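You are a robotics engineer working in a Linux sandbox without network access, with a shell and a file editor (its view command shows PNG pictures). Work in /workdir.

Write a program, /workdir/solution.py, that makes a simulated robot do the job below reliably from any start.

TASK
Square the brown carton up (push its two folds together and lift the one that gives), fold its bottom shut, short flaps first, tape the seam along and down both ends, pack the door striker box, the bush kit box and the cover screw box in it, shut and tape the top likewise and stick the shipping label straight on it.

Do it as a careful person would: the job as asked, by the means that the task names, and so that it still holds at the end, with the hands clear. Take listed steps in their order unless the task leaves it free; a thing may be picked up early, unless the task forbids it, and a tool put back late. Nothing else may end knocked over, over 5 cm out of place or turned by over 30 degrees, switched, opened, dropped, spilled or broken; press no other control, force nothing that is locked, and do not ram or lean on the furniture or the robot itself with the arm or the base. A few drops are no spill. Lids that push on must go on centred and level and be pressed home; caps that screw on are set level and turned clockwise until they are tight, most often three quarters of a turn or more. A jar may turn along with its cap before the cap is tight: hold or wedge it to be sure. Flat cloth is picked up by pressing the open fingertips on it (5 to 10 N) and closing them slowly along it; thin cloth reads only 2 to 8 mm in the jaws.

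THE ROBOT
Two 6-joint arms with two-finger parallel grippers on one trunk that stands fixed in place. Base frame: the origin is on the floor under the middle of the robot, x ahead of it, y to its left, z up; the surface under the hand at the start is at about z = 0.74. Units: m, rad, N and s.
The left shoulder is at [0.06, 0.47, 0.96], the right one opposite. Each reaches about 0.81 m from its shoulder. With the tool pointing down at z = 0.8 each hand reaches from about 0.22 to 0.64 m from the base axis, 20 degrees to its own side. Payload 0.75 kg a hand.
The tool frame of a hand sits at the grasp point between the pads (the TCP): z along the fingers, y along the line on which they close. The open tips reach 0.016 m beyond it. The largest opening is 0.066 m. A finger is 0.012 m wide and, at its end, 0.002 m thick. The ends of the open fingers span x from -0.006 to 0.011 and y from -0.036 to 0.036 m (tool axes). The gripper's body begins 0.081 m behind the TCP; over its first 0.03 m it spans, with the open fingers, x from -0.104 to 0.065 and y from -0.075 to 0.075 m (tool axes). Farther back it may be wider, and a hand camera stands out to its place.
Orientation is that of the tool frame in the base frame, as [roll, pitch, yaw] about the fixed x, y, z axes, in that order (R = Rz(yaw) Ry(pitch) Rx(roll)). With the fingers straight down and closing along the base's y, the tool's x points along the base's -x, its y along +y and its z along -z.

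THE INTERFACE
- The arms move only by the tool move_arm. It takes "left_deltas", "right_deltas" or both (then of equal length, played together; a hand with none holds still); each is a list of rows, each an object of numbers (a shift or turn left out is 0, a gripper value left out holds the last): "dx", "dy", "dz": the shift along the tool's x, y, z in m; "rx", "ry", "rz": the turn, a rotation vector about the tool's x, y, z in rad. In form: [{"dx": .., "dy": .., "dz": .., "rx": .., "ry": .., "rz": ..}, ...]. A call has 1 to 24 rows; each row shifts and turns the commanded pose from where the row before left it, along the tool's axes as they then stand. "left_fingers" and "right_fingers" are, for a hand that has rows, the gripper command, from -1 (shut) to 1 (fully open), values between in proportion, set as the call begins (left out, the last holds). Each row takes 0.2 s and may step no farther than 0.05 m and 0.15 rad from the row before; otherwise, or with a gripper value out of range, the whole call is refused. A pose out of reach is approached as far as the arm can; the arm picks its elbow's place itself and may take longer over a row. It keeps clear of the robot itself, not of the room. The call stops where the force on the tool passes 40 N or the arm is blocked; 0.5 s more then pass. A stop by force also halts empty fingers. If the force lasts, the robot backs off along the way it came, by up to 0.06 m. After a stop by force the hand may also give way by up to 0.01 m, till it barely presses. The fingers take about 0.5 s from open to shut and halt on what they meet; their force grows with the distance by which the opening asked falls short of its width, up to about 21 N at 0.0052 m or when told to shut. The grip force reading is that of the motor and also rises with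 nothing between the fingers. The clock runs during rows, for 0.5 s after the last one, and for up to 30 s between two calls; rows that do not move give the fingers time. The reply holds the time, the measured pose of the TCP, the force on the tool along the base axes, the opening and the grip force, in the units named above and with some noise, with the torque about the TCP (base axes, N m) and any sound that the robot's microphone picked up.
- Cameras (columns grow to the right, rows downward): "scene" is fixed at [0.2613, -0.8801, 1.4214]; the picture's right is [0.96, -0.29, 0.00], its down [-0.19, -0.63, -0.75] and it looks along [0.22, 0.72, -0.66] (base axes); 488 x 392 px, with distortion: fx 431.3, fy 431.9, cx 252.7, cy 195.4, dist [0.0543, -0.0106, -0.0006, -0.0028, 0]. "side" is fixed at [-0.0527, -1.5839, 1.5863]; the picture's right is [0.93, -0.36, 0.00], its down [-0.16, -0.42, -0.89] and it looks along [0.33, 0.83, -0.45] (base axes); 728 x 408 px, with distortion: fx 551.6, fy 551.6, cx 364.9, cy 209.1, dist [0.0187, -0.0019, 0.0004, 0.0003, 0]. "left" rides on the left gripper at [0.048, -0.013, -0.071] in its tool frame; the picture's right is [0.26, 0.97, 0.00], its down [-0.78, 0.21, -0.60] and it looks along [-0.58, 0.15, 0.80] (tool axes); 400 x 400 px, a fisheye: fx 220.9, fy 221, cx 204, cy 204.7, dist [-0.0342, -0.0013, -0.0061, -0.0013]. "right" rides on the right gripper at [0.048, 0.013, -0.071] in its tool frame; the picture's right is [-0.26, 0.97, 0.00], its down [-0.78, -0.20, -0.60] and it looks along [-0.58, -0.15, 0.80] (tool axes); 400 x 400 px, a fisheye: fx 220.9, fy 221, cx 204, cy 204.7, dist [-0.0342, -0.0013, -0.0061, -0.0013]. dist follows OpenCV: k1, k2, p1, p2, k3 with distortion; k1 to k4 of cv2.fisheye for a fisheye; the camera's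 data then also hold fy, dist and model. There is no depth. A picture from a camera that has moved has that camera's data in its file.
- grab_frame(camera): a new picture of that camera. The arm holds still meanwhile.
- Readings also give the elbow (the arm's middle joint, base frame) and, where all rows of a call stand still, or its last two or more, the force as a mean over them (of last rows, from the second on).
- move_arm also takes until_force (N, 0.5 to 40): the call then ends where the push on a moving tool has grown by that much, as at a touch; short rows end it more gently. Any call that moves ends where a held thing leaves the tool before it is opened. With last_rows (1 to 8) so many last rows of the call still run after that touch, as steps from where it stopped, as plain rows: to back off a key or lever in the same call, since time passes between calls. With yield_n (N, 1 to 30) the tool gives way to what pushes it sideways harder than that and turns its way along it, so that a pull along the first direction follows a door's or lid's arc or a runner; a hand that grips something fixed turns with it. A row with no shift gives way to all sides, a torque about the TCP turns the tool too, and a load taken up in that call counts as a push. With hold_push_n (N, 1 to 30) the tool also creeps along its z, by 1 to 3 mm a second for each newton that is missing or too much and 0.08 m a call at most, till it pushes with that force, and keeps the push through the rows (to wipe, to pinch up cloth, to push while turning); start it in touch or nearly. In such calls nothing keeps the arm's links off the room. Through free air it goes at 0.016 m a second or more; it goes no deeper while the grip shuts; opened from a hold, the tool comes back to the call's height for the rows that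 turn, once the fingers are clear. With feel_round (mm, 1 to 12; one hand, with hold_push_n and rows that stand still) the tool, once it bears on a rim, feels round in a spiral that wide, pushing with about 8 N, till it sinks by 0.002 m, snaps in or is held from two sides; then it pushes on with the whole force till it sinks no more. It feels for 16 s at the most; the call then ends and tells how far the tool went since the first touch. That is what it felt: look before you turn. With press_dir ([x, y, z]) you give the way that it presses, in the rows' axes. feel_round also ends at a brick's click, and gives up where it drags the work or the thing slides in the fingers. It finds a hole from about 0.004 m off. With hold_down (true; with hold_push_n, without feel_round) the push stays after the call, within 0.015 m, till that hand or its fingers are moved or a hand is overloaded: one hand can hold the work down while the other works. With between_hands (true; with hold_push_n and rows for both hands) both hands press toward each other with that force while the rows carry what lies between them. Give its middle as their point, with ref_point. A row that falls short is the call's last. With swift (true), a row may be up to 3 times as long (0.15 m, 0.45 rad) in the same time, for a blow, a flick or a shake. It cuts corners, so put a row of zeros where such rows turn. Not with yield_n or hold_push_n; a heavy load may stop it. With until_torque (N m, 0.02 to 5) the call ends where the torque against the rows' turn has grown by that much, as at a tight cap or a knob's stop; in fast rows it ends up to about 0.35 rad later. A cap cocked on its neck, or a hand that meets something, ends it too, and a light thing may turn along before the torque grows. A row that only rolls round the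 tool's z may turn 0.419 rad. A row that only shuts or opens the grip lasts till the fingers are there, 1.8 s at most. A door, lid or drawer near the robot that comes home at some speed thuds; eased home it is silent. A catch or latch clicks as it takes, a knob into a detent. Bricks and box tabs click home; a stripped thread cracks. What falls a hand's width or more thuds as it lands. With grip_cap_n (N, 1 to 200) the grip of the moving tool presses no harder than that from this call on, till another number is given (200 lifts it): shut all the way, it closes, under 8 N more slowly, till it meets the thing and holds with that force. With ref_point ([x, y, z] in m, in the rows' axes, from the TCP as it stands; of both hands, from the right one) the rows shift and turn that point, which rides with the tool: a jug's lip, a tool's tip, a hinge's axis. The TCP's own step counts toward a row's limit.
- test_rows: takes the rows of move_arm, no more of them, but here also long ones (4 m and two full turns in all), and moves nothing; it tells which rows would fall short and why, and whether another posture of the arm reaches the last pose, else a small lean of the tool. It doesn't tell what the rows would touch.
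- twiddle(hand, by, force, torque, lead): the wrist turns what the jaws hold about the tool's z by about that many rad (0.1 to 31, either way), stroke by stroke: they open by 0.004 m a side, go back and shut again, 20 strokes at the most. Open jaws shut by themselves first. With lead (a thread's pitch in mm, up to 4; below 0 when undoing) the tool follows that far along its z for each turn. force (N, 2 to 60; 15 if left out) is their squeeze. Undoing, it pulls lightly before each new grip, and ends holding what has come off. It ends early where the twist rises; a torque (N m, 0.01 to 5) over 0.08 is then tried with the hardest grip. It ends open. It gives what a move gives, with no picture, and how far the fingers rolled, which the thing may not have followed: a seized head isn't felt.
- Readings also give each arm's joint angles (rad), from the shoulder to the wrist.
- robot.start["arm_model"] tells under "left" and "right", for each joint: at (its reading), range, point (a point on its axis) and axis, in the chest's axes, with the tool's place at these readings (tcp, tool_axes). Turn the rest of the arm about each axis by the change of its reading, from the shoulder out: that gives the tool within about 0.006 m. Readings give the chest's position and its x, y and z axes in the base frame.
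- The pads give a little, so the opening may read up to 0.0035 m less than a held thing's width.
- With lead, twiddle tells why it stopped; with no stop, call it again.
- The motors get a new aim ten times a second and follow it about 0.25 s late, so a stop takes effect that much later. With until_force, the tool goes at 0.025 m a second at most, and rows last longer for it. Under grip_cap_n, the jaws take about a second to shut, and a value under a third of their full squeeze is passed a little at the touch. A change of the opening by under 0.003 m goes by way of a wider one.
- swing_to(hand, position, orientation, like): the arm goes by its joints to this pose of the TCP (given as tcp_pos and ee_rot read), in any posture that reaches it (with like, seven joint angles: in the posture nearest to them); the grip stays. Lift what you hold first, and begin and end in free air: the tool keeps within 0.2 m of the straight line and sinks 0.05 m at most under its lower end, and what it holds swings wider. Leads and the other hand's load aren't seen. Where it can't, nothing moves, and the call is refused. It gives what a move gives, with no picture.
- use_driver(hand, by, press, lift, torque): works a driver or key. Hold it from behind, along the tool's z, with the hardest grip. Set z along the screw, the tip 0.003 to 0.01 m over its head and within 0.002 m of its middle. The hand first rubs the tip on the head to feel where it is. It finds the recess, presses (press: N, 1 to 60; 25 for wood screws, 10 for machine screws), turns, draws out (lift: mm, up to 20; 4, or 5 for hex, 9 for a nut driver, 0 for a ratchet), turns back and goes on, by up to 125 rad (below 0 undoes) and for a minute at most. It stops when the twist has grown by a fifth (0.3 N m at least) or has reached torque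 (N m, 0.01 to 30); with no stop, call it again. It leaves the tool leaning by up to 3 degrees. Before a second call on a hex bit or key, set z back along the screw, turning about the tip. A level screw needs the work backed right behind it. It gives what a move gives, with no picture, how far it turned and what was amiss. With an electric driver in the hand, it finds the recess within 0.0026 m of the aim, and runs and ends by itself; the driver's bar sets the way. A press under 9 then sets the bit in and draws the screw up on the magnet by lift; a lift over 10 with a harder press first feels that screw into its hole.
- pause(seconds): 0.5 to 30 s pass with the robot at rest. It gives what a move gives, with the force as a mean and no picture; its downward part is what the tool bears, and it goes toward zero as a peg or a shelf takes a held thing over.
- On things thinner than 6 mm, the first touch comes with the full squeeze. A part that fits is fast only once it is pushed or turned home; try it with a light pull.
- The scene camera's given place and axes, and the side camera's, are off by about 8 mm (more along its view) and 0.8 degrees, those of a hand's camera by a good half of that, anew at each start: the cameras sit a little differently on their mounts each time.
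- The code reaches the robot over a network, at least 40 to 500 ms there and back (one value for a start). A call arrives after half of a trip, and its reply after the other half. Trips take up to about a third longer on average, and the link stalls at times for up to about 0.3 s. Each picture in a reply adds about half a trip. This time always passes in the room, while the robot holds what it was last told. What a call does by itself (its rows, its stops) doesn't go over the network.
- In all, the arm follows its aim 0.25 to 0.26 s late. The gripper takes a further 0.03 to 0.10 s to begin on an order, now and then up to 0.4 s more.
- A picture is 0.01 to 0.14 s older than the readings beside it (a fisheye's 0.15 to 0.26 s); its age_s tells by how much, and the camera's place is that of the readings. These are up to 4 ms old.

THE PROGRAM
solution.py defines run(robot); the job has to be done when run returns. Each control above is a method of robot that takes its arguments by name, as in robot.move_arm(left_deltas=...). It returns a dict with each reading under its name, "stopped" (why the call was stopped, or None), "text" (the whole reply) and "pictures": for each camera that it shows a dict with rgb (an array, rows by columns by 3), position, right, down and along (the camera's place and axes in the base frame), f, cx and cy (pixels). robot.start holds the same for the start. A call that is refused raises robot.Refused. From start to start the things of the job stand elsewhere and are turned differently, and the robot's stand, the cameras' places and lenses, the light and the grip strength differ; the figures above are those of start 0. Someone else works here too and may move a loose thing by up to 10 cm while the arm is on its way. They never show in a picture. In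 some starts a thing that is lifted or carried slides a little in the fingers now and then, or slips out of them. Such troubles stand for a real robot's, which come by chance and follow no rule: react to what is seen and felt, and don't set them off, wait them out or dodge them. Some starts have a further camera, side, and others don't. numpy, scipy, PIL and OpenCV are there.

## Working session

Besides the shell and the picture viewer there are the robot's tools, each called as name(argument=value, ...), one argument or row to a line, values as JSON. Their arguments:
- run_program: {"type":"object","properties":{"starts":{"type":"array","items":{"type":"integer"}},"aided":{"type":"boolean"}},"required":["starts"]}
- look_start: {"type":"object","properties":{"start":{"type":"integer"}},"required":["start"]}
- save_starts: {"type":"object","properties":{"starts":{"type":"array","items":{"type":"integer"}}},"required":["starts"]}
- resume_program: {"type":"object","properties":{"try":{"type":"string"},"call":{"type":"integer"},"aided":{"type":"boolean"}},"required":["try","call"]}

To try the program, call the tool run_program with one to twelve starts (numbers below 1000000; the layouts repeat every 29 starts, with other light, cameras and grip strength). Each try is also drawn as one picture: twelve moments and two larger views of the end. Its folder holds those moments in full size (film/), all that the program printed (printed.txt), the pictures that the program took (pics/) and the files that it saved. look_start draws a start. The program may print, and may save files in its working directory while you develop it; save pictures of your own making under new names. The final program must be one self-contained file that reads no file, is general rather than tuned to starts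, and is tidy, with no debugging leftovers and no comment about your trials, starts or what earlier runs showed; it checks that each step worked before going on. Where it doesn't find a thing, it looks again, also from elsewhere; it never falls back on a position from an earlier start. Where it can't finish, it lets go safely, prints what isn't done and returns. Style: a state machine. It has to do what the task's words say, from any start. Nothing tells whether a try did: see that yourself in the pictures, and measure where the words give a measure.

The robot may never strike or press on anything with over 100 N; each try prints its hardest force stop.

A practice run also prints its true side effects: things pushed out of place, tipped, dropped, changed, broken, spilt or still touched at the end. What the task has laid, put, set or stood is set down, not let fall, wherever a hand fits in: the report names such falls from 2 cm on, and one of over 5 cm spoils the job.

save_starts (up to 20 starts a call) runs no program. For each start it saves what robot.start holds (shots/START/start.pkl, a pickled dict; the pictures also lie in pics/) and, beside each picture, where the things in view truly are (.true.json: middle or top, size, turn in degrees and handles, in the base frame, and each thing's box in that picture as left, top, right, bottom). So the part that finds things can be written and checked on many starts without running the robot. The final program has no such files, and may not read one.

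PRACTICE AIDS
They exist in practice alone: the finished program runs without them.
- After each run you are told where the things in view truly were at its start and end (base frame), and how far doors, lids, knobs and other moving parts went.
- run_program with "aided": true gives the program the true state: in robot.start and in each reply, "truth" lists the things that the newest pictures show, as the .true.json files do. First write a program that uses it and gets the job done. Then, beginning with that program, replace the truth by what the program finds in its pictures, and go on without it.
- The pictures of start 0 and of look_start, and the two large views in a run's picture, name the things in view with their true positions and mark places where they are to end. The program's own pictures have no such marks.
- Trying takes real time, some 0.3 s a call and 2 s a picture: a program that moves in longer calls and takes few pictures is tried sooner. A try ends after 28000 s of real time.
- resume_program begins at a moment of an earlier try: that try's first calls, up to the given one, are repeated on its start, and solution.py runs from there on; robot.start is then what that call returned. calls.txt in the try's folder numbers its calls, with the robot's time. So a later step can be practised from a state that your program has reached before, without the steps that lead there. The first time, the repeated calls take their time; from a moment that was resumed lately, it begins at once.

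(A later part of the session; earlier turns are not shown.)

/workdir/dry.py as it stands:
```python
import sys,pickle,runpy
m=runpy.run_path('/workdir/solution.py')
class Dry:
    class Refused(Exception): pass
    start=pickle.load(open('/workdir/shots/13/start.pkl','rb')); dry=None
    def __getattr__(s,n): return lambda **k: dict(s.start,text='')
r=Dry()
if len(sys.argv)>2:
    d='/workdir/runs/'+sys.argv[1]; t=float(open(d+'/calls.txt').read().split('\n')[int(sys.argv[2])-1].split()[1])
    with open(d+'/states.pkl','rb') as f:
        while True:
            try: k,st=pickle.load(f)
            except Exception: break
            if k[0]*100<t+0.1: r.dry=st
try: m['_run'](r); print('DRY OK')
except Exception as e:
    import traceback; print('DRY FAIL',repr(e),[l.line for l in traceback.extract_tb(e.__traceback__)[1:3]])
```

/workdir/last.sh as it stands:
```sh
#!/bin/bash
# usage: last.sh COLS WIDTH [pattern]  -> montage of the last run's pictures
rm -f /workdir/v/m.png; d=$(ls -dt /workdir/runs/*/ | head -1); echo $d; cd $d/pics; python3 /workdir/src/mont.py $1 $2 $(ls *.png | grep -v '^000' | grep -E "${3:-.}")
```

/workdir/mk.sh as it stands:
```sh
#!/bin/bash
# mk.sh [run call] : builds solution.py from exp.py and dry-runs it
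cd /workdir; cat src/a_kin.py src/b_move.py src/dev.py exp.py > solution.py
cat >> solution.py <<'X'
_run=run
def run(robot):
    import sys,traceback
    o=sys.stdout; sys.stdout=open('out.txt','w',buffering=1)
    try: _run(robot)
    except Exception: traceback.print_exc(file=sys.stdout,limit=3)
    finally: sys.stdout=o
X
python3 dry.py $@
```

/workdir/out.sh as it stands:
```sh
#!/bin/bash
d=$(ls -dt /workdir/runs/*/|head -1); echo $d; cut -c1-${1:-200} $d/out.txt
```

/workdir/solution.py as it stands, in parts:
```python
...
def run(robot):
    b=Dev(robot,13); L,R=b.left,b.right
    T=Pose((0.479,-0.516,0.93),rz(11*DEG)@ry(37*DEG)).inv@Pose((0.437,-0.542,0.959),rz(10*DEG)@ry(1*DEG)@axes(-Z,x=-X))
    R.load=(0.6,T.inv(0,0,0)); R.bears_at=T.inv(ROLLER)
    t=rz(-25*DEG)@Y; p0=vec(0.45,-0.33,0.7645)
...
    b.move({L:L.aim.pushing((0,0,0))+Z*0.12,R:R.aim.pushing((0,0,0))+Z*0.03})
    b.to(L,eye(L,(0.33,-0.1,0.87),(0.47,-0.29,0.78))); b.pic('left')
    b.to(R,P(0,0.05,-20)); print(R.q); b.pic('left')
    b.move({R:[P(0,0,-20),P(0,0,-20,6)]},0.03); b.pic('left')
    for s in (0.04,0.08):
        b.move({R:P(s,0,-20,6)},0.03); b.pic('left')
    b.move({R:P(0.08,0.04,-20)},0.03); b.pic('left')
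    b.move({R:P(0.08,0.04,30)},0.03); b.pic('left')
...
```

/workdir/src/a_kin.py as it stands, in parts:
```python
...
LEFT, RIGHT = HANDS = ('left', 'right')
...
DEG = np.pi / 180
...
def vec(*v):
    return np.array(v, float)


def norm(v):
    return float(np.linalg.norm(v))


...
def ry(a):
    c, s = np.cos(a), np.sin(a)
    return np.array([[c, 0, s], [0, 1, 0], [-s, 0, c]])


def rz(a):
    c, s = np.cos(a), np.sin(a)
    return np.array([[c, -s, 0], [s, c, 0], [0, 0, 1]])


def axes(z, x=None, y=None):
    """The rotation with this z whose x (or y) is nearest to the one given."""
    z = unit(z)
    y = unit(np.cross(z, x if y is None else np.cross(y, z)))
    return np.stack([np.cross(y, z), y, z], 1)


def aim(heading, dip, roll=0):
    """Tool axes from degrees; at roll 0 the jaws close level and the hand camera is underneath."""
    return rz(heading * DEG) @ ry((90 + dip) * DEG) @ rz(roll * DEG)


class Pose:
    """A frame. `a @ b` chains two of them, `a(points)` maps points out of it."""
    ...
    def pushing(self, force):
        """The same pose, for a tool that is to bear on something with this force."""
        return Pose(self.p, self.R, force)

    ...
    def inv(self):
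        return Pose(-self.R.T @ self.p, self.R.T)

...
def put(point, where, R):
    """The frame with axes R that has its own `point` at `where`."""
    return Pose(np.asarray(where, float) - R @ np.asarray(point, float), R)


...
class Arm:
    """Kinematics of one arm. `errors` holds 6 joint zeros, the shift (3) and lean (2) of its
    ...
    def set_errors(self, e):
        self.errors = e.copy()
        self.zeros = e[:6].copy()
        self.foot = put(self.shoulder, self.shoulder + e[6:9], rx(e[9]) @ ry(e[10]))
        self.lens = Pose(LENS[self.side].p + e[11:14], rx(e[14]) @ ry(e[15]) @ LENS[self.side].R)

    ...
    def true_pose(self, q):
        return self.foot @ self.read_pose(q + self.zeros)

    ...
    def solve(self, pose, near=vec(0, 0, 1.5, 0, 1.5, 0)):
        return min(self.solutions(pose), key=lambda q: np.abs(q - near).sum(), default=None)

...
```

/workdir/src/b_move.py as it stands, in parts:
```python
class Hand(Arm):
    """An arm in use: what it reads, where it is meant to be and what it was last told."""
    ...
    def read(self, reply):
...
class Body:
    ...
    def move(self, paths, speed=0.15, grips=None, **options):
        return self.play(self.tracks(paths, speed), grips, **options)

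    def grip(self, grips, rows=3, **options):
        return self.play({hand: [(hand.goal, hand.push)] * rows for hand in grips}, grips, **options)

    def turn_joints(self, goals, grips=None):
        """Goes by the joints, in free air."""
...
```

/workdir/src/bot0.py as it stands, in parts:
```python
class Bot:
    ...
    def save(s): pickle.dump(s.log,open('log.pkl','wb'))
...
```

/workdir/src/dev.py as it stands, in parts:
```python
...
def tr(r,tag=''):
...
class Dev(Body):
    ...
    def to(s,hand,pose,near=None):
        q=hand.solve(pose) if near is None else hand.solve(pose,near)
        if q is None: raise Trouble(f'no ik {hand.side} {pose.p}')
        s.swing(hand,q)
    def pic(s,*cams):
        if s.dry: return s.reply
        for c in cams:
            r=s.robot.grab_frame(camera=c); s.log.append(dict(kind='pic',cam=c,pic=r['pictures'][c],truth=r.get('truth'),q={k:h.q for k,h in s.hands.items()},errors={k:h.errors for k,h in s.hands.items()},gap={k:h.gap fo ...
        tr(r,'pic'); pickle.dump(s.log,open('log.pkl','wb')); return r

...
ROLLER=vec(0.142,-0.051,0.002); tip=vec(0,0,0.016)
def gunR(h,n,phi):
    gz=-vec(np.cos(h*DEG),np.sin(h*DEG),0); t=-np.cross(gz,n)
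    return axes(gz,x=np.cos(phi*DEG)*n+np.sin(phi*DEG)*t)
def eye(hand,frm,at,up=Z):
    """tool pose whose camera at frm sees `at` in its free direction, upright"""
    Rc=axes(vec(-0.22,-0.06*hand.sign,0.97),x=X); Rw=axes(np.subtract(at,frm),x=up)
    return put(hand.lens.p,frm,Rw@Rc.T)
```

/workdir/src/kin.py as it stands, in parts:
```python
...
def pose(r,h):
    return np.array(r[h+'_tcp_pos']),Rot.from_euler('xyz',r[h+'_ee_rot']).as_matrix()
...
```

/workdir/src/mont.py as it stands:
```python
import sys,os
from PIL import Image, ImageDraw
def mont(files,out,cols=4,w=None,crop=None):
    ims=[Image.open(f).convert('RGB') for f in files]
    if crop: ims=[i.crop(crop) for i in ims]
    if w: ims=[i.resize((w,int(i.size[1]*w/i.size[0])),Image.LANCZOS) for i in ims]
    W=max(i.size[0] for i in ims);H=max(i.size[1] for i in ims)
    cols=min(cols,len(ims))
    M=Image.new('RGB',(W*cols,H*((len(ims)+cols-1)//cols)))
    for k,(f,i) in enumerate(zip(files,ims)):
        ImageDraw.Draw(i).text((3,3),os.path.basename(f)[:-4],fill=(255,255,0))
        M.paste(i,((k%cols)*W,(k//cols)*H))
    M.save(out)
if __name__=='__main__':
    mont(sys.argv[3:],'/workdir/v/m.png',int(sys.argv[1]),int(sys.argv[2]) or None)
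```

View /workdir/v/m.png

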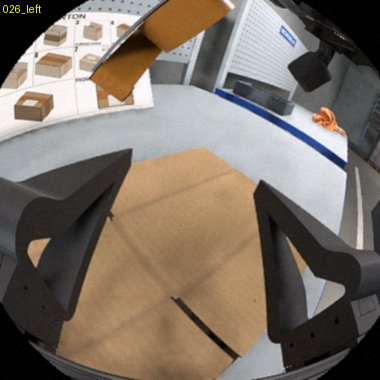

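```bash
cd /workdir; cp exp.py exp_tape.py; cat > exp.py <<'E'
def run(robot):
    b=Dev(robot,13); L,R=b.left,b.right; b.verbose=False
    P=lambda r: Pose((0.45,-0.25,0.9),aim(20,10,r))
    c=P(0)(0,0,-0.09); d=aim(20,10,0)@vec(-np.sin(40*DEG),np.cos(40*DEG),0)
    b.to(L,eye(L,c+d*0.36,c-Z*0.05))
    for g,rs in((0.066,(130,40,-50,-140)),(0,(-140,-50,40))):
        for r in rs:
            b.to(R,P(r),R.goal if r!=130 else vec(0,0,1.5,0,-1,2)); b.grip({R:g}); b.pic('left')
E
./mk.sh
```

```text
l [ 0.308 -0.042  1.058] [1.06 0.16 1.68 0.6  0.31 2.39]
r [ 0.45 -0.25  0.9 ] [ 0.65  0.36  2.47  0.36 -1.14  2.18]
r [ 0.45 -0.25  0.9 ] [ 0.65  0.36  2.47  0.36 -1.14  2.18]
r [ 0.45 -0.25  0.9 ] [ 0.65  0.36  2.47  0.36 -1.14  0.61]
r [ 0.45 -0.25  0.9 ] [ 0.65  0.36  2.47  0.36 -1.14  0.61]
r [ 0.45 -0.25  0.9 ] [ 0.65  0.36  2.47  0.36 -1.14 -0.96]
r [ 0.45 -0.25  0.9 ] [ 0.65  0.36  2.47  0.36 -1.14 -0.96]
r [ 0.45 -0.25  0.9 ] [ 0.65  0.36  2.47  0.36 -1.14 -2.53]
r [ 0.45 -0.25  0.9 ] [ 0.65  0.36  2.47  0.36 -1.14 -2.53]
r [ 0.45 -0.25  0.9 ] [ 0.65  0.36  2.47  0.36 -1.14 -2.53]
r [ 0.45 -0.25  0.9 ] [ 0.65  0.36  2.47  0.36 -1.14 -2.53]
r [ 0.45 -0.25  0.9 ] [ 0.65  0.36  2.47  0.36 -1.14 -0.96]
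r [ 0.45 -0.25  0.9 ] [ 0.65  0.36  2.47  0.36 -1.14 -0.96]
r [ 0.45 -0.25  0.9 ] [ 0.65  0.36  2.47  0.36 -1.14  0.61]
r [ 0.45 -0.25  0.9 ] [ 0.65  0.36  2.47  0.36 -1.14  0.61]
DRY OK
```

```bash
cd /workdir; cat > exp.py <<'E'
def run(robot):
    b=Dev(robot,13); L,R=b.left,b.right; b.verbose=False
    P=lambda r: Pose((0.42,-0.28,0.92),aim(115,90,r))
    c=P(0)(0,0,-0.09); d=rz(115*DEG)@X
    b.to(L,eye(L,c+d*0.3,c-Z*0.04))
    for g,rs in((0.066,(180,90,0,-90)),(0,(0,90))):
        for r in rs:
            b.to(R,P(r)); b.grip({R:g}); b.pic('left')
    b.to(R,Pose((0.5,-0.5,0.95),aim(-5,50,0))); b.to(L,eye(L,(0.3,-0.05,1.12),(0.3,-0.5,1.0)));b.pic('left')
    b.to(L,eye(L,(0.4,0.0,1.05),(0.1,-0.5,0.8)));b.pic('left')
E
./mk.sh | tail -4
```

```text
r [ 0.42 -0.28  0.92] [0.48 0.23 1.75 0.02 1.13 0.07]
r [ 0.42 -0.28  0.92] [ 0.48  0.23  1.75  0.02  1.13 -1.5 ]
r [ 0.42 -0.28  0.92] [ 0.48  0.23  1.75  0.02  1.13 -1.5 ]
DRY FAIL Trouble('no ik right [ 0.42 -0.28  0.92]') ["b.to(R,P(r)); b.grip({R:g}); b.pic('left')", "if q is None: raise Trouble(f'no ik {hand.side} {pose.p}')"]
```

run_program(
  starts=[13],
  aided=true,
)

```text
start 13: the program ran to its end; ended at 14 s after 10 calls; force stops 0; side effects: none; picture: runs/016_start13/film.png
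truly, at the start (base frame, m): brown carton middle [0.44, -0.125, 0.742], turned -90.0 degrees; door striker box middle [0.323, 0.072, 0.761], turned -169.0 degrees; brown carton inside top [0.395, -0.125, 0.818], turned -90.0 degrees; bush kit box middle [0.507, 0.082, 0.758], turned -10.0 degrees; cover screw box middle [0.472, 0.201, 0.755], turned -42.0 degrees; shipping label middle [0.588, 0.13, 0.815], turned -90.0 degrees; brown carton left bottom flap middle [0.355, -0.09, 0.748], turned to 0.0 degrees (shut 90.0, open 0.0); brown carton front bottom flap middle [0.351, -0.125, 0.742], turned to 0.0 degrees (shut 90.0, open 0.0); brown carton left wall middle [0.44, -0.09, 0.748], turned to 2.0 degrees (shut 90.0, open 0.0); brown carton back bottom flap middle [0.351, -0.275, 0.751], turned to 0.0 degrees (shut 90.0, open 0.0); brown carton back wall middle [0.44, -0.275, 0.751], turned to 178.0 degrees (shut 90.0, open 0.0); brown carton right bottom flap middle [0.355, -0.31, 0.744], turned to -0.0 degrees (shut 90.0, open 0.0); brown carton left top flap middle [0.525, -0.09, 0.748], turned to 0.0 degrees (shut 90.0, open 0.0); brown carton right wall middle [0.44, -0.31, 0.744], turned to 2.0 degrees (shut 90.0, open 0.0); brown carton front top flap middle [0.529, -0.125, 0.742], turned to 0.0 degrees (shut 90.0, open 0.0); brown carton back top flap middle [0.529, -0.275, 0.751], turned to 0.0 degrees (shut 90.0, open 0.0)
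truly, at the end (base frame, m): brown carton middle [0.44, -0.125, 0.742], turned -90.0 degrees; door striker box middle [0.323, 0.072, 0.761], turned -169.0 degrees; brown carton inside top [0.395, -0.125, 0.818], turned -90.0 degrees; bush kit box middle [0.507, 0.082, 0.758], turned -10.0 degrees; cover screw box middle [0.472, 0.201, 0.755], turned -42.0 degrees; shipping label middle [0.588, 0.13, 0.815], turned -90.0 degrees; brown carton back wall middle [0.44, -0.275, 0.751], turned to 178.0 degrees (shut 90.0, open 0.0); brown carton right wall middle [0.44, -0.31, 0.744], turned to 2.0 degrees (shut 90.0, open 0.0); brown carton back bottom flap middle [0.351, -0.275, 0.751], turned to 0.0 degrees (shut 90.0, open 0.0); brown carton right bottom flap middle [0.355, -0.31, 0.744], turned to -0.0 degrees (shut 90.0, open 0.0); brown carton back top flap middle [0.529, -0.275, 0.751], turned to 0.0 degrees (shut 90.0, open 0.0); brown carton right top flap middle [0.525, -0.31, 0.744], turned to -0.0 degrees (shut 90.0, open 0.0); brown carton left bottom flap middle [0.355, -0.09, 0.748], turned to 0.0 degrees (shut 90.0, open 0.0); brown carton front bottom flap middle [0.351, -0.125, 0.742], turned to 0.0 degrees (shut 90.0, open 0.0); brown carton left wall middle [0.44, -0.09, 0.748], turned to 2.0 degrees (shut 90.0, open 0.0); brown carton front top flap middle [0.529, -0.125, 0.742], turned to 0.0 degrees (shut 90.0, open 0.0)
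truly, parts that move: brown carton left bottom flap turns from 90 (shut) to 0 (open) degrees: 0 at the start, 0 to 0 on the way, 0 at the end; brown carton front bottom flap turns from 90 (shut) to 0 (open) degrees: 0 at the start, 0 to 0 on the way, 0 at the end; brown carton left wall turns from 90 (shut) to 0 (open) degrees: 2 at the start, 2 to 2 on the way, 2 at the end; brown carton back bottom flap turns from 90 (shut) to 0 (open) degrees: 0 at the start, 0 to 0 on the way, 0 at the end; brown carton back wall turns from 90 (shut) to 0 (open) degrees: 178 at the start, 178 to 178 on the way, 178 at the end; brown carton right bottom flap turns from 90 (shut) to 0 (open) degrees: -0 at the start, -0 to -0 on the way, -0 at the end; brown carton left top flap turns from 90 (shut) to 0 (open) degrees: 0 at the start, 0 to 0 on the way, 0 at the end; brown carton right wall turns from 90 (shut) to 0 (open) degrees: 2 at the start, 2 to 2 on the way, 2 at the end
```

```bash
cd /workdir; ./out.sh; cat src/cam0.py; cat src/pnp.py src/fitcal.py
```

```text
/workdir/runs/016_start13/
   T pic carton [0.44, -0.125, 0.742] y-90 t0 lw=2 rw=2
   T pic carton [0.44, -0.125, 0.742] y-90 t0 lw=2 rw=2
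   T pic carton [0.44, -0.125, 0.742] y-90 t0 lw=2 rw=2
Traceback (most recent call last):
  File "solution.py", line 412, in run
    try: _run(robot)
         ~~~~^^^^^^^
  File "solution.py", line 405, in run
    b.to(R,P(r)); b.grip({R:g}); b.pic('left')
    ~~~~^^^^^^^^
  File "solution.py", line 380, in to
    if q is None: raise Trouble(f'no ik {hand.side} {pose.p}')
                  ^^^^^^^^^^^^^^^^^^^^^^^^^^^^^^^^^^^^^^^^^^^^
<run_path>.Trouble: no ik right [ 0.42 -0.28  0.92]
import cv2
class Cam:
    def __init__(s,pic):
        s.rgb=pic.get('rgb'); s.p=np.array(pic['position'],float)
        s.R=Rot.from_matrix(np.stack([pic['right'],pic['down'],pic['along']],1)).as_matrix()
        s.f=np.array([pic['f'],pic.get('fy',pic['f'])]); s.c=np.array([pic['cx'],pic['cy']])
        s.k=np.array(pic.get('dist',np.zeros(5)),float); s.fish=pic.get('model')=='fisheye'
    def project(s,P):
        X=(np.asarray(P,float)-s.p)@s.R; k=s.k
        if s.fish:
            r=np.hypot(X[...,0],X[...,1])+1e-12; t=np.arctan2(r,X[...,2]); t2=np.minimum(t,1.35)**2
            xy=X[...,:2]*(t*(1+t2*(k[0]+t2*(k[1]+t2*(k[2]+t2*k[3]))))/r)[...,None]
        else:
            z=np.maximum(X[...,2],1e-3); x,y=X[...,0]/z,X[...,1]/z; r2=np.minimum(x*x+y*y,2); g=1+r2*(k[0]+r2*(k[1]+r2*k[4]))
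            xy=np.stack([x*g+2*k[2]*x*y+k[3]*(r2+2*x*x),y*g+k[2]*(r2+2*y*y)+2*k[3]*x*y],-1)
        return xy*s.f+s.c
    def rays(s,uv):
        xy=(np.asarray(uv,float)-s.c)/s.f; k=s.k
        if s.fish:
            d=np.linalg.norm(xy,axis=-1)+1e-12; t=d.copy()
            for _ in range(12):
                t2=np.minimum(t,1.35)**2; t=d/(1+t2*(k[0]+t2*(k[1]+t2*(k[2]+t2*k[3]))))
            X=np.concatenate([xy*(np.sin(t)/d)[...,None],np.cos(t)[...,None]],-1)
        else:
            x,y=xy[...,0].copy(),xy[...,1].copy()
            for _ in range(8):
                r2=x*x+y*y; g=1+r2*(k[0]+r2*(k[1]+r2*k[4]))
                x,y=(xy[...,0]-2*k[2]*x*y-k[3]*(r2+2*x*x))/g,(xy[...,1]-k[2]*(r2+2*y*y)-2*k[3]*x*y)/g
            X=np.stack([x,y,np.ones_like(x)],-1); X/=np.linalg.norm(X,axis=-1,keepdims=True)
        return X@s.R.T
    def on_level(s,uv,z):
        d=s.rays(uv); return s.p+d*((z-s.p[2])/d[...,2])[...,None]
    def sample(s,P,img=None):
        uv=s.project(P).astype(np.float32)
        return cv2.remap(s.rgb if img is None else img,uv[...,0],uv[...,1],cv2.INTER_CUBIC)
import sys; sys.path.insert(0,'/workdir/src')
from lib0 import *
from scipy.optimize import least_squares
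from PIL import Image
np.set_printoptions(linewidth=220,suppress=True)
def brown(rgb):
    f=cv2.GaussianBlur(rgb.astype(np.float32),(0,0),0.7)
    return (f[...,0]-f[...,2]),f.mean(2)
def ztop(u): return np.where(u<0.04,0.7465+(u+0.11)/0.15*0.005,0.7525)
def outline(n=14):
    P=[];D=[]
    for s in(-1,1):
        for u in np.linspace(-0.1,0.25,2*n):
            if abs(u-0.04)<0.012 or abs(u-0.11)<0.01: continue
            top=[u,s*(0.1225 if u<0.04 else 0.126),float(ztop(u))]
            bot=[u,s*(0.126 if u<0.11 else 0.1225),0.74 if u<0.11 else 0.7405+(u-0.11)/0.15*0.005]
            mid=[u,bot[1],bot[2]+0.003]
            P.append([top,mid,bot]); D.append([-s,0,0])
    for v in np.linspace(-0.115,0.115,2*n):
        if abs(abs(v)-0.05)<0.008: continue
        e=0.0 if abs(v)<0.05 else 0.003
        P.append([[-0.11+e,v,0.7465],[-0.11+e,v,0.743],[-0.11+e,v,0.74]]); D.append([0,-1,0])
        P.append([[0.26-e,v,0.7525],[0.26-e,v,0.749],[0.26-e,v,0.746]]); D.append([0,1,0])
    return np.array(P),np.array(D,float)
def fit(cam,c,yaw):
    P,D=outline(); Rc=rz(yaw); P=P@Rc.T+c; D=D@Rc.T
    B,G=brown(cam.rgb); p0,R0=cam.p.copy(),cam.R.copy(); x=np.zeros(6)
    for it,w in enumerate([22,10,5,4]):
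        uv=cam.project(P); t=cam.project(P[:,0]+D*0.002)-uv[:,0]; t/=np.linalg.norm(t,axis=1)[:,None]; n=np.stack([-t[:,1],t[:,0]],1)
        k=np.argmax((uv*n[:,None]).sum(2),1); Q=P[np.arange(len(P)),k]; uv=cam.project(Q)
        s=np.arange(-w-3,w+3.1,0.25); S=(uv[:,None]+n[:,None]*s[None,:,None]).astype(np.float32)
        b=cv2.remap(B,S[...,0],S[...,1],cv2.INTER_LINEAR); g=cv2.remap(G,S[...,0],S[...,1],cv2.INTER_LINEAR)
        d=b[:,:-8]-b[:,8:]; j=np.argmax(d[:,8:-8],1)+8; i=np.arange(len(P))
        ok=(d[i,j]>12)&(g[i,j+16]>65)&(b[i,j+16]<0.5*b[i,j-8])
        m=uv+n*s[j+4][:,None]
        def res(x):
            cam.p=p0+x[:3]; cam.R=rot(x[3:])@R0
            return np.r_[((cam.project(Q[ok])-m[ok])*n[ok]).sum(1),x[:3]/0.1,x[3:]/0.3]
        o=least_squares(res,x,loss='cauchy',f_scale=[3,1.5,0.7,0.5][it]); x=o.x; r=res(x)
    sd=np.sqrt(np.diag(np.linalg.inv(o.jac.T@o.jac)))*0.5
    return x,np.median(np.abs(r)),ok.sum(),sd,m[ok],cam.project(Q)
def run(d):
    L=[l for l in pickle.load(open(d+'/log.pkl','rb')) if l['kind']=='pic']
    t=[t for l in L for t in l['truth'] if t['name']=='brown carton'][0]
    c=np.array(t['centre'])*[1,1,0]; out=[]; ims=[]
    for l in L:
        cam=Cam(l['pic']); p0,R0=cam.p.copy(),cam.R.copy(); x,e,n,sd,m,q=fit(cam,c,np.radians(t['yaw']))
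        h=l['cam']; out.append(dict(h=h,x=x,e=e,n=n,sd=sd,r=l['r'],p0=p0,R0=R0))
        im=cam.rgb.copy()
        for a in q: cv2.circle(im,tuple(np.round(a).astype(int)),1,(0,255,0),-1)
        if h in HANDS: ims.append(im)
    return out,ims
if __name__=='__main__':
    for d in sys.argv[1:]:
        out,ims=run(d); pickle.dump(out,open(d+'/pnp.pkl','wb'))
        if d==sys.argv[1]:
          for o in out:
            h=o['h']; s=''
            if h in HANDS:
                p,R=pose(o['r'],h); dp=o['x'][:3]+(rot(o['x'][3:])-np.eye(3))@(p-o['p0'])
                s=f"q {joints(o['r'],h).round(1)} tcp {(dp*1e3).round(0)} rot_tool {np.degrees(R.T@o['x'][3:]).round(1)}"
            print(h[0],'%.2f'%o['e'],o['n'],'sd %.1f'%(o['sd'][:3].max()*1e3),(o['x'][:3]*1e3).round(0),np.degrees(o['x'][3:]).round(1),s)
          Image.fromarray(np.vstack([np.hstack(ims[i:i+4]) for i in(0,30)])).save('/workdir/v/m.png')
import sys; sys.path.insert(0,'/workdir/src')
from lib0 import *
np.set_printoptions(linewidth=220,suppress=True)
def skew(v): return np.array([[0,-v[2],v[1]],[v[2],0,-v[0]],[-v[1],v[0],0]])
def grav(h,q):
    J=jac(h,q); p,R=fk(h,q); c=p-R[:,2]*0.11
    Jc=J[:3]-skew(c-p)@J[3:]; t=-Jc[2]*9.8*0.9
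    t[2]+=9.8*0.8*0.17*np.sin(q[1]+q[2]); t[1]+=9.8*(0.8*0.17*np.sin(q[1]+q[2])+(0.8*0.306+0.8*0.2)*np.sin(q[1]+BEND))
    return t
def cols(h,o,kinds):
    q=joints(o['r'],h); p,R=fk(h,q); J=jac(h,q); Jc=np.vstack([J[:3]-skew(o['p0']-p)@J[3:],J[3:]]); C=[]
    g=grav(h,q)
    for k in kinds:
        if k=='off': C.append(Jc*np.pi/180)
        if k=='mp': C.append(np.vstack([R,np.zeros((3,3))])*1e-3)
        if k=='mr': C.append(np.vstack([np.zeros((3,3)),R])[:,:2]*np.pi/180)
        if k=='g': C.append((Jc*g)[:,1:5]*np.pi/180)
        if k=='s': C.append((Jc*np.tanh(g/0.05))[:,3:5]*np.pi/180)
        if k=='bp': C.append(np.vstack([np.eye(3),np.zeros((3,3))])*1e-3)
        if k=='br': C.append(np.vstack([-skew(o['p0']-SHOULDER[h]),np.eye(3)])[:,:2]*np.pi/180)
    return np.hstack(C)
W=np.array([1e3]*3+[57.3*5]*3)
if __name__=='__main__':
  for kinds in[('off','mp','mr'),('off','mp','mr','g'),('off','mp','mr','s'),('off','mp','mr','bp','br'),('off','mp','mr','g','s')]:
    print(kinds)
    for s in(6,13,18):
        O=pickle.load(open(f'/workdir/runs/006_start{s}/pnp.pkl','rb'))
        for h in HANDS:
            S=[o for o in O if o['h']==h and o['n']>70 and o['e']<0.35 and o['sd'][:3].max()<0.003]
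            A=np.vstack([cols(h,o,kinds)*W[:,None] for o in S]); y=np.concatenate([o['x']*W for o in S])
            x=np.linalg.lstsq(A,y,rcond=None)[0]; r=(y-A@x).reshape(-1,6)
            print(s,h[0],len(S),'rms mm %.1f deg %.2f'%(r[:,:3].std(),r[:,3:].std()/5),x.round(1))
```

```bash
cd /workdir; cat > src/c_cam.py <<'E'


# ---------------------------------------------------------------- cameras

class View:
    """A picture, with its lens and the place it was taken from."""

    def __init__(self, picture, hand=None):
        self.rgb = np.ascontiguousarray(picture['rgb'])
        self.f = vec(picture['f'], picture.get('fy', picture['f']))
        self.c = vec(picture['cx'], picture['cy'])
        self.k = np.array(picture.get('dist', np.zeros(5)), float)
        self.fisheye = picture.get('model') == 'fisheye'
        self.hand, self.q, self.gap = hand, hand and hand.q.copy(), hand and hand.gap
        self.pose = Pose(picture['position'], axes(picture['along'], x=picture['right']))
        self.place()

    def place(self):
        if self.hand:
            self.pose = self.hand.true_pose(self.q) @ self.hand.lens

    def stretch(self, angle):
        t, k = np.minimum(angle, 1.35) ** 2, self.k
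        return 1 + t * (k[0] + t * (k[1] + t * (k[2] + t * k[3])))

    def distort(self, xy):
        k, x, y = self.k, xy[..., 0], xy[..., 1]
        r = np.minimum(x * x + y * y, 2)
        g = 1 + r * (k[0] + r * (k[1] + r * k[4]))
        return np.stack([x * g + 2 * k[2] * x * y + k[3] * (r + 2 * x * x),
                         y * g + k[2] * (r + 2 * y * y) + 2 * k[3] * x * y], -1)

    def project(self, points):
        p = self.pose.inv(points)
        if self.fisheye:
            r = np.hypot(p[..., 0], p[..., 1]) + 1e-12
            angle = np.arctan2(r, p[..., 2])
            return p[..., :2] * (angle * self.stretch(angle) / r)[..., None] * self.f + self.c
        return self.distort(p[..., :2] / np.maximum(p[..., 2:], 1e-3)) * self.f + self.c

    def rays(self, pixels):
        seen = (np.asarray(pixels, float) - self.c) / self.f
        if self.fisheye:
            angle = r = np.linalg.norm(seen, axis=-1, keepdims=True) + 1e-12
            for _ in range(10):
                angle = r / self.stretch(angle)
            d = np.concatenate([seen * np.sin(angle) / r, np.cos(angle)], -1)
        else:
            xy = seen
            for _ in range(6):
                xy = xy + seen - self.distort(xy)
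            d = np.concatenate([xy, np.ones_like(xy[..., :1])], -1)
        return d / np.linalg.norm(d, axis=-1, keepdims=True) @ self.pose.R.T

    def on_level(self, pixels, z):
        d = self.rays(pixels)
        return self.pose.p + d * (z - self.pose.p[2]) / d[..., 2:]

    def sample(self, image, points):
        uv = self.project(points).astype(np.float32)
        return cv2.remap(image, uv[..., 0], uv[..., 1], cv2.INTER_LINEAR)
E
cat > src/lab.py <<'E'
# offline helper: everything in one namespace
import pickle,glob,json,sys,os,types
from PIL import Image
for _f in sorted(glob.glob('/workdir/src/[a-z]_*.py')): exec(compile(open(_f).read(),_f,'exec'))
np.set_printoptions(linewidth=200,suppress=True)
_m=types.ModuleType('devpose'); _m.Pose=Pose; sys.modules['devpose']=_m
def views(run,cams=None):
    out=[]
    for l in pickle.load(open(glob.glob(f'/workdir/runs/{run}*')[0]+'/log.pkl','rb')):
        if l['kind']!='pic' or (cams and l['cam'] not in cams): continue
        hs={}
        for k in HANDS:
            if 'q' in l: h=Arm(k); h.set_errors(l['errors'][k]); h.q=l['q'][k]; h.gap=l['gap'][k]
            else: h=Hand(k,l['r'])
            hs[k]=h
        v=View(l['pic'],hs.get(l['cam'])); v.hands=hs; v.truth={t['name']:t for t in l.get('truth') or []}; v.cam=l['cam']; v.log=l; out.append(v)
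    return out
def show(ims,cols,scale=1):
    ims=[cv2.resize(i if i.ndim==3 else np.dstack([i]*3),None,fx=scale,fy=scale,interpolation=cv2.INTER_AREA if scale<1 else cv2.INTER_CUBIC) for i in map(lambda i:np.clip(i,0,255).astype(np.uint8),ims)]
    H=max(i.shape[0] for i in ims); W=max(i.shape[1] for i in ims); M=np.zeros((H*-(-len(ims)//cols),W*cols,3),np.uint8)
    for n,i in enumerate(ims): M[n//cols*H:n//cols*H+i.shape[0],n%cols*W:n%cols*W+i.shape[1]]=i
    Image.fromarray(M).save('/workdir/v/m.png')
E
python3 - <<'E'
exec(open('/workdir/src/lab.py').read())
ims=[]
for v,ax in zip(views('016'),(Y,X,Y)):
    h=v.hands[RIGHT]; T=h.true_pose(h.q)
    a,z=np.meshgrid(np.arange(-0.13,0.13,0.0005),np.arange(-0.26,0.03,0.0005))
    im=v.sample(v.rgb,T(a[...,None]*ax+z[...,None]*Z)); im=(255*(im/255.)**0.55).astype(np.uint8)
    for i in range(-12,13,2):
        for j in range(-26,3,2): cv2.circle(im,(260+i*20,520+j*20),2 if i%10==0 or j%10==0 else 1,(255,0,0),-1)
    ims.append(im)
show(ims,3)
E
```

```text
(no output)
```

View /workdir/v/m.png

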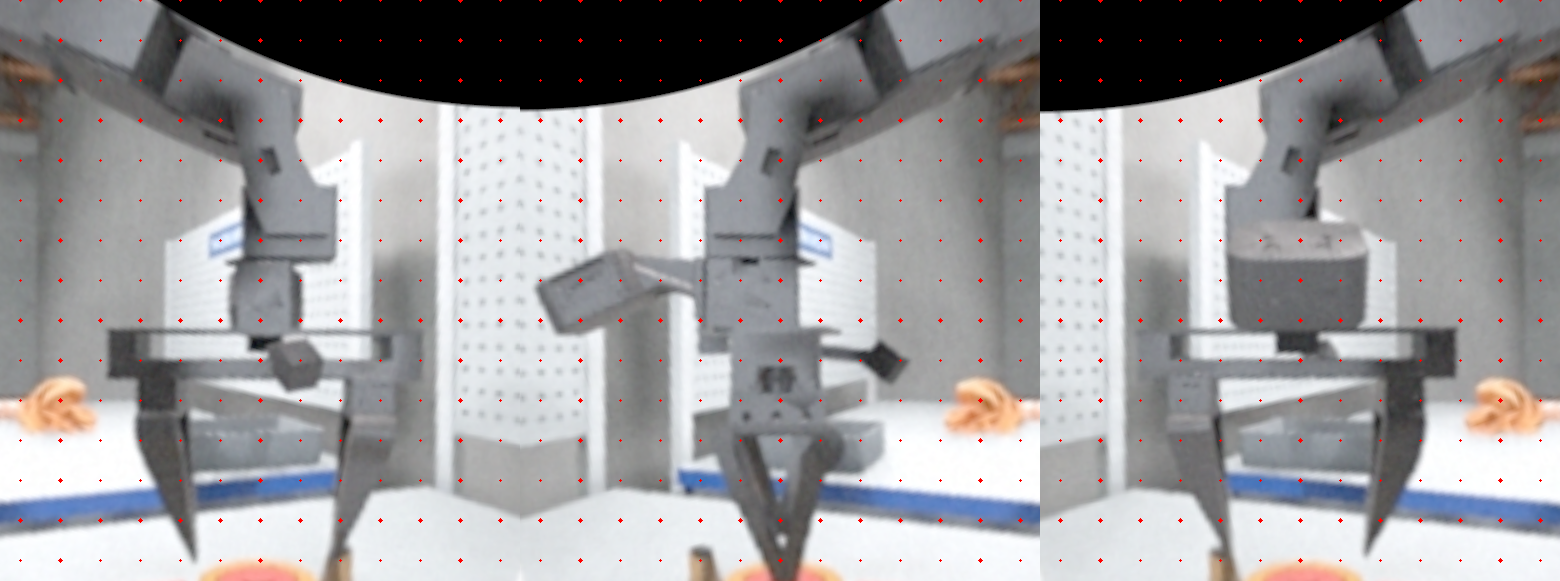

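```bash
cd /workdir
sed 's/(0.47,-0.29,0.78))/(0.47,-0.29,0.79),-Z)/; s/(0.33,-0.1,0.87)/(0.35,-0.08,0.86)/' exp_tape.py > exp.py; sed -i 's/b.to(R,P(0,0.05,-20)); print/b.turn_joints({R:R.solve(P(0,0.05,-20),R.goal)}); print/' exp.py;  ./mk.sh 011_start13 17
```

```text
l [ 0.527 -0.041  0.882] [ 0.76  0.98  0.68  0.35  0.9  -0.63]
r [ 0.481 -0.272  1.03 ] [0.19 0.08 2.34 2.45 0.97 0.11]
l [ 0.403 -0.154  0.872] [ 1.06  0.86  1.19  1.18  0.01 -1.2 ]
r [ 0.471 -0.3    1.01 ] [ 0.78  0.19  1.8   2.11 -1.28  1.5 ]
[ 0.77682195  0.1925527   1.8031816   2.10533404 -1.28020218  1.49734897]
r [ 0.471 -0.3    0.96 ] [ 0.78  0.27  1.88  2.06 -1.21  1.64]
r [ 0.488 -0.264  0.96 ] [ 0.81  0.38  1.71  2.09 -1.26  1.6 ]
r [ 0.505 -0.228  0.96 ] [ 0.84  0.49  1.52  2.12 -1.32  1.54]
r [ 0.505 -0.228  1.   ] [ 0.84  0.44  1.46  2.14 -1.38  1.44]
r [ 0.436 -0.376  0.958] [ 0.5  -0.16  2.49  1.33 -0.55  2.86]
r [ 0.436 -0.376  0.958] [ 0.5  -0.16  2.49  1.33 -0.55  2.86]
DRY FAIL Trouble('the right hand cannot follow its path at [ 0.439 -0.369  0.949]') ["b.move({R:P(0.14,0.02,40)},0.03); b.pic('left')", 'return self.play(self.tracks(paths, speed), grips, **options)']
```

```bash
cd /workdir; sed -i 's/(0.35,-0.08,0.86),(0.47,-0.29,0.79),-Z/(0.40,0.0,0.955),(0.47,-0.28,0.72)/; s/b.move({R:P(0.08,0.04,30)}/b.move({R:P(0.1,0.025,25)}/; s/P(0.14,0.02,40)/P(0.09,0.08,25)/' exp.py;  ./mk.sh 011_start13 17 | tail -8
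```

```text
[ 0.77682195  0.1925527   1.8031816   2.10533404 -1.28020218  1.49734897]
r [ 0.471 -0.3    0.96 ] [ 0.78  0.27  1.88  2.06 -1.21  1.64]
r [ 0.488 -0.264  0.96 ] [ 0.81  0.38  1.71  2.09 -1.26  1.6 ]
r [ 0.505 -0.228  0.96 ] [ 0.84  0.49  1.52  2.12 -1.32  1.54]
r [ 0.505 -0.228  1.   ] [ 0.84  0.44  1.46  2.14 -1.38  1.44]
r [ 0.45  -0.345  0.953] [ 0.59 -0.05  2.37  1.53 -0.63  2.66]
r [ 0.446 -0.354  1.008] [ 0.57 -0.21  2.31  1.83 -0.64  2.28]
DRY OK
```

resume_program(
  try="011_start13",
  call=17,
  aided=true,
)

```text
start 13: the program ran to its end; ended at 49 s after 17 calls; force stops 0; side effects: sp gun is still touched; picture: runs/017_start13/film.png
truly, at the start (base frame, m): brown carton middle [0.44, -0.125, 0.742], turned -90.0 degrees; door striker box middle [0.323, 0.072, 0.761], turned -169.0 degrees; brown carton inside top [0.395, -0.125, 0.818], turned -90.0 degrees; bush kit box middle [0.507, 0.082, 0.758], turned -10.0 degrees; cover screw box middle [0.472, 0.201, 0.755], turned -42.0 degrees; shipping label middle [0.588, 0.13, 0.815], turned -90.0 degrees; brown carton left bottom flap middle [0.355, -0.09, 0.748], turned to 0.0 degrees (shut 90.0, open 0.0); brown carton front bottom flap middle [0.351, -0.125, 0.742], turned to 0.0 degrees (shut 90.0, open 0.0); brown carton left wall middle [0.44, -0.09, 0.748], turned to 2.0 degrees (shut 90.0, open 0.0); brown carton back bottom flap middle [0.351, -0.275, 0.751], turned to 0.0 degrees (shut 90.0, open 0.0); brown carton back wall middle [0.44, -0.275, 0.751], turned to 178.0 degrees (shut 90.0, open 0.0); brown carton right bottom flap middle [0.355, -0.31, 0.744], turned to -0.0 degrees (shut 90.0, open 0.0); brown carton left top flap middle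 [0.525, -0.09, 0.748], turned to 0.0 degrees (shut 90.0, open 0.0); brown carton right wall middle [0.44, -0.31, 0.744], turned to 2.0 degrees (shut 90.0, open 0.0); brown carton front top flap middle [0.529, -0.125, 0.742], turned to 0.0 degrees (shut 90.0, open 0.0); brown carton back top flap middle [0.529, -0.275, 0.751], turned to 0.0 degrees (shut 90.0, open 0.0)
truly, at the end (base frame, m): brown carton middle [0.442, -0.126, 0.742], turned -90.0 degrees; door striker box middle [0.323, 0.072, 0.761], turned -169.0 degrees; brown carton inside top [0.397, -0.126, 0.818], turned -90.0 degrees; bush kit box middle [0.507, 0.082, 0.758], turned -10.0 degrees; cover screw box middle [0.472, 0.201, 0.755], turned -42.0 degrees; shipping label middle [0.588, 0.13, 0.815], turned -90.0 degrees; red tape gun middle [0.442, -0.344, 0.948], turned 65.0 degrees; brown carton left bottom flap middle [0.357, -0.091, 0.748], turned to 0.0 degrees (shut 90.0, open 0.0); brown carton left wall middle [0.442, -0.091, 0.748], turned to 2.0 degrees (shut 90.0, open 0.0); brown carton front bottom flap middle [0.353, -0.126, 0.742], turned to -0.0 degrees (shut 90.0, open 0.0); brown carton left top flap middle [0.527, -0.092, 0.748], turned to 0.3 degrees (shut 90.0, open 0.0); brown carton front top flap middle [0.53, -0.127, 0.742], turned to 0.1 degrees (shut 90.0, open 0.0); brown carton right wall middle [0.441, -0.312, 0.744], turned to 2.0 degrees (shut 90.0, open 0.0); brown carton back wall middle [0.441, -0.276, 0.751], turned to 178.0 degrees (shut 90.0, open 0.0); brown carton back bottom flap middle [0.352, -0.276, 0.751], turned to 0.0 degrees (shut 90.0, open 0.0); brown carton right top flap middle [0.526, -0.312, 0.744], turned to 0.0 degrees (shut 90.0, open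 0.0)
truly, parts that move: brown carton left bottom flap turns from 90 (shut) to 0 (open) degrees: 0 at the start, 0 to 0 on the way, 0 at the end; brown carton front bottom flap turns from 90 (shut) to 0 (open) degrees: 0 at the start, 0 to 0 on the way, -0 at the end; brown carton left wall turns from 90 (shut) to 0 (open) degrees: 2 at the start, 2 to 2 on the way, 2 at the end; brown carton back bottom flap turns from 90 (shut) to 0 (open) degrees: 0 at the start, 0 to 0 on the way, 0 at the end; brown carton back wall turns from 90 (shut) to 0 (open) degrees: 178 at the start, 178 to 178 on the way, 178 at the end; brown carton right bottom flap turns from 90 (shut) to 0 (open) degrees: -0 at the start, -0 to -0 on the way, 0 at the end; brown carton left top flap turns from 90 (shut) to 0 (open) degrees: 0 at the start, 0 to 0.3 on the way, 0.3 at the end; brown carton right wall turns from 90 (shut) to 0 (open) degrees: 2 at the start, 2 to 2 on the way, 2 at the end
```

```bash
cd /workdir; ./out.sh; ./last.sh 4 380
```

```text
/workdir/runs/017_start13/
resumed from /workdir/runs/011_start13/states.pkl
l 24.1 r2 [ 0.527 -0.041  0.882] e [ 2.  2. -4.] [0. 0. 1.] F [-1. -1. -2.] g65.9 
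r 24.1 r2 [ 0.481 -0.272  1.03 ] e [-1. -1. -2.] [0. 0. 0.] F [ 0. -0. -9.] g21.8 
l 27.1 r5 [ 0.401 -0.043  0.873] e [ 1.  1. -2.] [ 0.  0. -0.] F [ 4. -3. -4.] g65.9 
   T pic carton [0.442, -0.126, 0.742] y-90 t0 lw=2 rw=2 gun [0.522, -0.276, 0.989] y20 t123
r 31.1 r10 [ 0.471 -0.3    1.01 ] e [-1. -2. -2.] [0. 0. 0.] F [-4. -4. -4.] g21.8 
[ 0.77244094  0.18851077  1.81289108  2.10983437 -1.27072529  1.496     ]
   T pic carton [0.442, -0.126, 0.742] y-90 t0 lw=2 rw=2 gun [0.45, -0.33, 0.962] y-116 t90
r 33.9 r14 [ 0.471 -0.3    0.96 ] e [-1. -1. -2.] [-0.  0. -0.] F [1. 1. 1.] g21.8 
   T pic carton [0.442, -0.127, 0.746] y-90 t2 lw=2 rw=2 gun [0.45, -0.33, 0.912] y-115 t90
r 36.1 r18 [ 0.488 -0.264  0.96 ] e [-0. -3. -1.] [-0.  0. -0.] F [-4. -5. -1.] g21.8 
   T pic carton [0.442, -0.127, 0.746] y-90 t2 lw=2 rw=2 gun [0.467, -0.295, 0.913] y-115 t90
r 38.3 r22 [ 0.505 -0.228  0.96 ] e [-0. -3. -0.] [-1.  0. -0.] F [-4. -4.  0.] g21.8 
   T pic carton [0.442, -0.127, 0.746] y-90 t2 lw=2 rw=2 gun [0.485, -0.259, 0.914] y-115 t90
r 40.5 r25 [ 0.505 -0.228  1.   ] e [-1. -1. -3.] [-0.  0. -0.] F [ 0. -0. -7.] g21.8 
   T pic carton [0.442, -0.126, 0.742] y-90 t0 lw=2 rw=2 gun [0.484, -0.257, 0.951] y-116 t90
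r 45.8 r32 [ 0.45  -0.345  0.953] e [ 0.  0. -1.] [-1.  0. -0.] F [ 4.  4. -5.] g21.8 
   T pic carton [0.442, -0.126, 0.742] y-90 t0 lw=2 rw=2 gun [0.448, -0.335, 0.895] y65 t90
r 48.6 r36 [ 0.446 -0.354  1.008] e [-1. -0. -2.] [-0.  0.  0.] F [ 0.  1. -7.] g21.8 
   T pic carton [0.442, -0.126, 0.742] y-90 t0 lw=2 rw=2 gun [0.442, -0.344, 0.948] y65 t90
/workdir/runs/017_start13/
```

View /workdir/v/m.png

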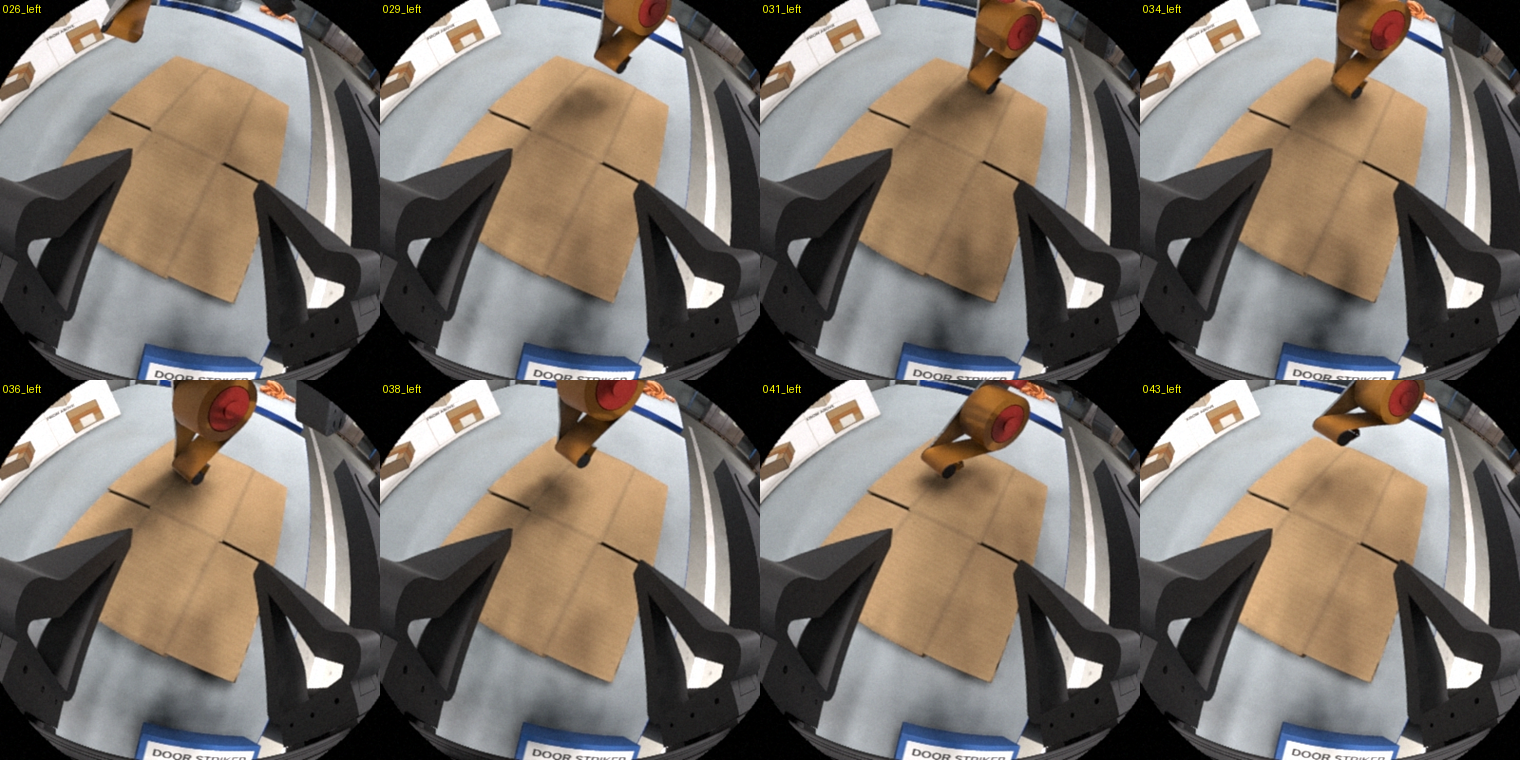

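```bash
cd /workdir; head -30 runs/017_start13/calls.txt | tail -14; cat > exp.py <<'E'
def run(robot):
    b=Dev(robot,13); L,R=b.left,b.right
    T=Pose((0.479,-0.516,0.93),rz(11*DEG)@ry(37*DEG)).inv@Pose((0.437,-0.542,0.959),rz(10*DEG)@ry(1*DEG)@axes(-Z,x=-X))
    t=rz(-25*DEG)@Y; p0=vec(0.45,-0.33,0.761)
    def P(s,h,phi,f=0): return (put(ROLLER,p0+t*s+Z*h,gunR(-25,-Z,phi))@T).pushing(-Z*f)
    for s,phi,f in((0,-20,18),(-0.02,-50,8),(0.1,10,10),(0.14,24,10),(0.17,35,10)):
        b.move({R:P(s,0.02,phi)},0.08)
        b.move({R:[P(s,0,phi),P(s,0,phi,f)]},0.03); tr(b.reply,phi)
        b.move({R:P(s+0.04,0,phi,f)},0.03); b.pic('left')
        b.move({R:P(s+0.04,0.02,phi)},0.03); b.pic('left')
E
./mk.sh 017_start13 21|tail -5
```

```text
17 22.7 s move_arm
18 24.1 s move_arm
19 27.1 s swing_to
20 27.2 s grab_frame
21 31.1 s move_arm
22 31.2 s grab_frame
23 33.9 s move_arm
24 34.0 s grab_frame
25 36.1 s move_arm
26 36.2 s grab_frame
27 38.3 s move_arm
28 38.4 s grab_frame
29 40.5 s move_arm
30 40.5 s grab_frame
r [ 0.469 -0.306  0.927] [ 0.67  0.13  2.26  1.52 -0.7   2.74]
   T 24 
r [ 0.485 -0.27   0.927] [ 0.72  0.22  2.12  1.61 -0.73  2.66]
r [ 0.485 -0.27   0.947] [ 0.72  0.17  2.1   1.69 -0.74  2.56]
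DRY FAIL Trouble('the right hand cannot follow its path at [ 0.469 -0.306  0.923]') ['b.move({R:P(s,0.02,phi)},0.08)', 'return self.play(self.tracks(paths, speed), grips, **options)']
```

```bash
cd /workdir; python3 - <<'E'
s=open('exp.py').read()
s=s.replace("    for s,phi","""    R.load=(0.55,T.inv(0,0,0)); R.bears_at=T.inv(ROLLER)
    b.move({L:L.aim.pushing((0,0,0))+Z*0.12})
    b.to(L,eye(L,(0.40,0.03,0.96),(0.47,-0.28,0.72)))
    b.turn_joints({R:R.solve(P(0,0.05,-20),R.goal)})
    for s,phi""")
open('exp.py','w').write(s)
E
./mk.sh 011_start13 16|tail -4
```

```text
   T 35 
r [ 0.486 -0.269  0.903] [ 0.7   0.27  2.21 -1.89  0.67  0.03]
r [ 0.486 -0.269  0.923] [ 0.7   0.21  2.2  -1.81  0.65 -0.07]
DRY OK
```

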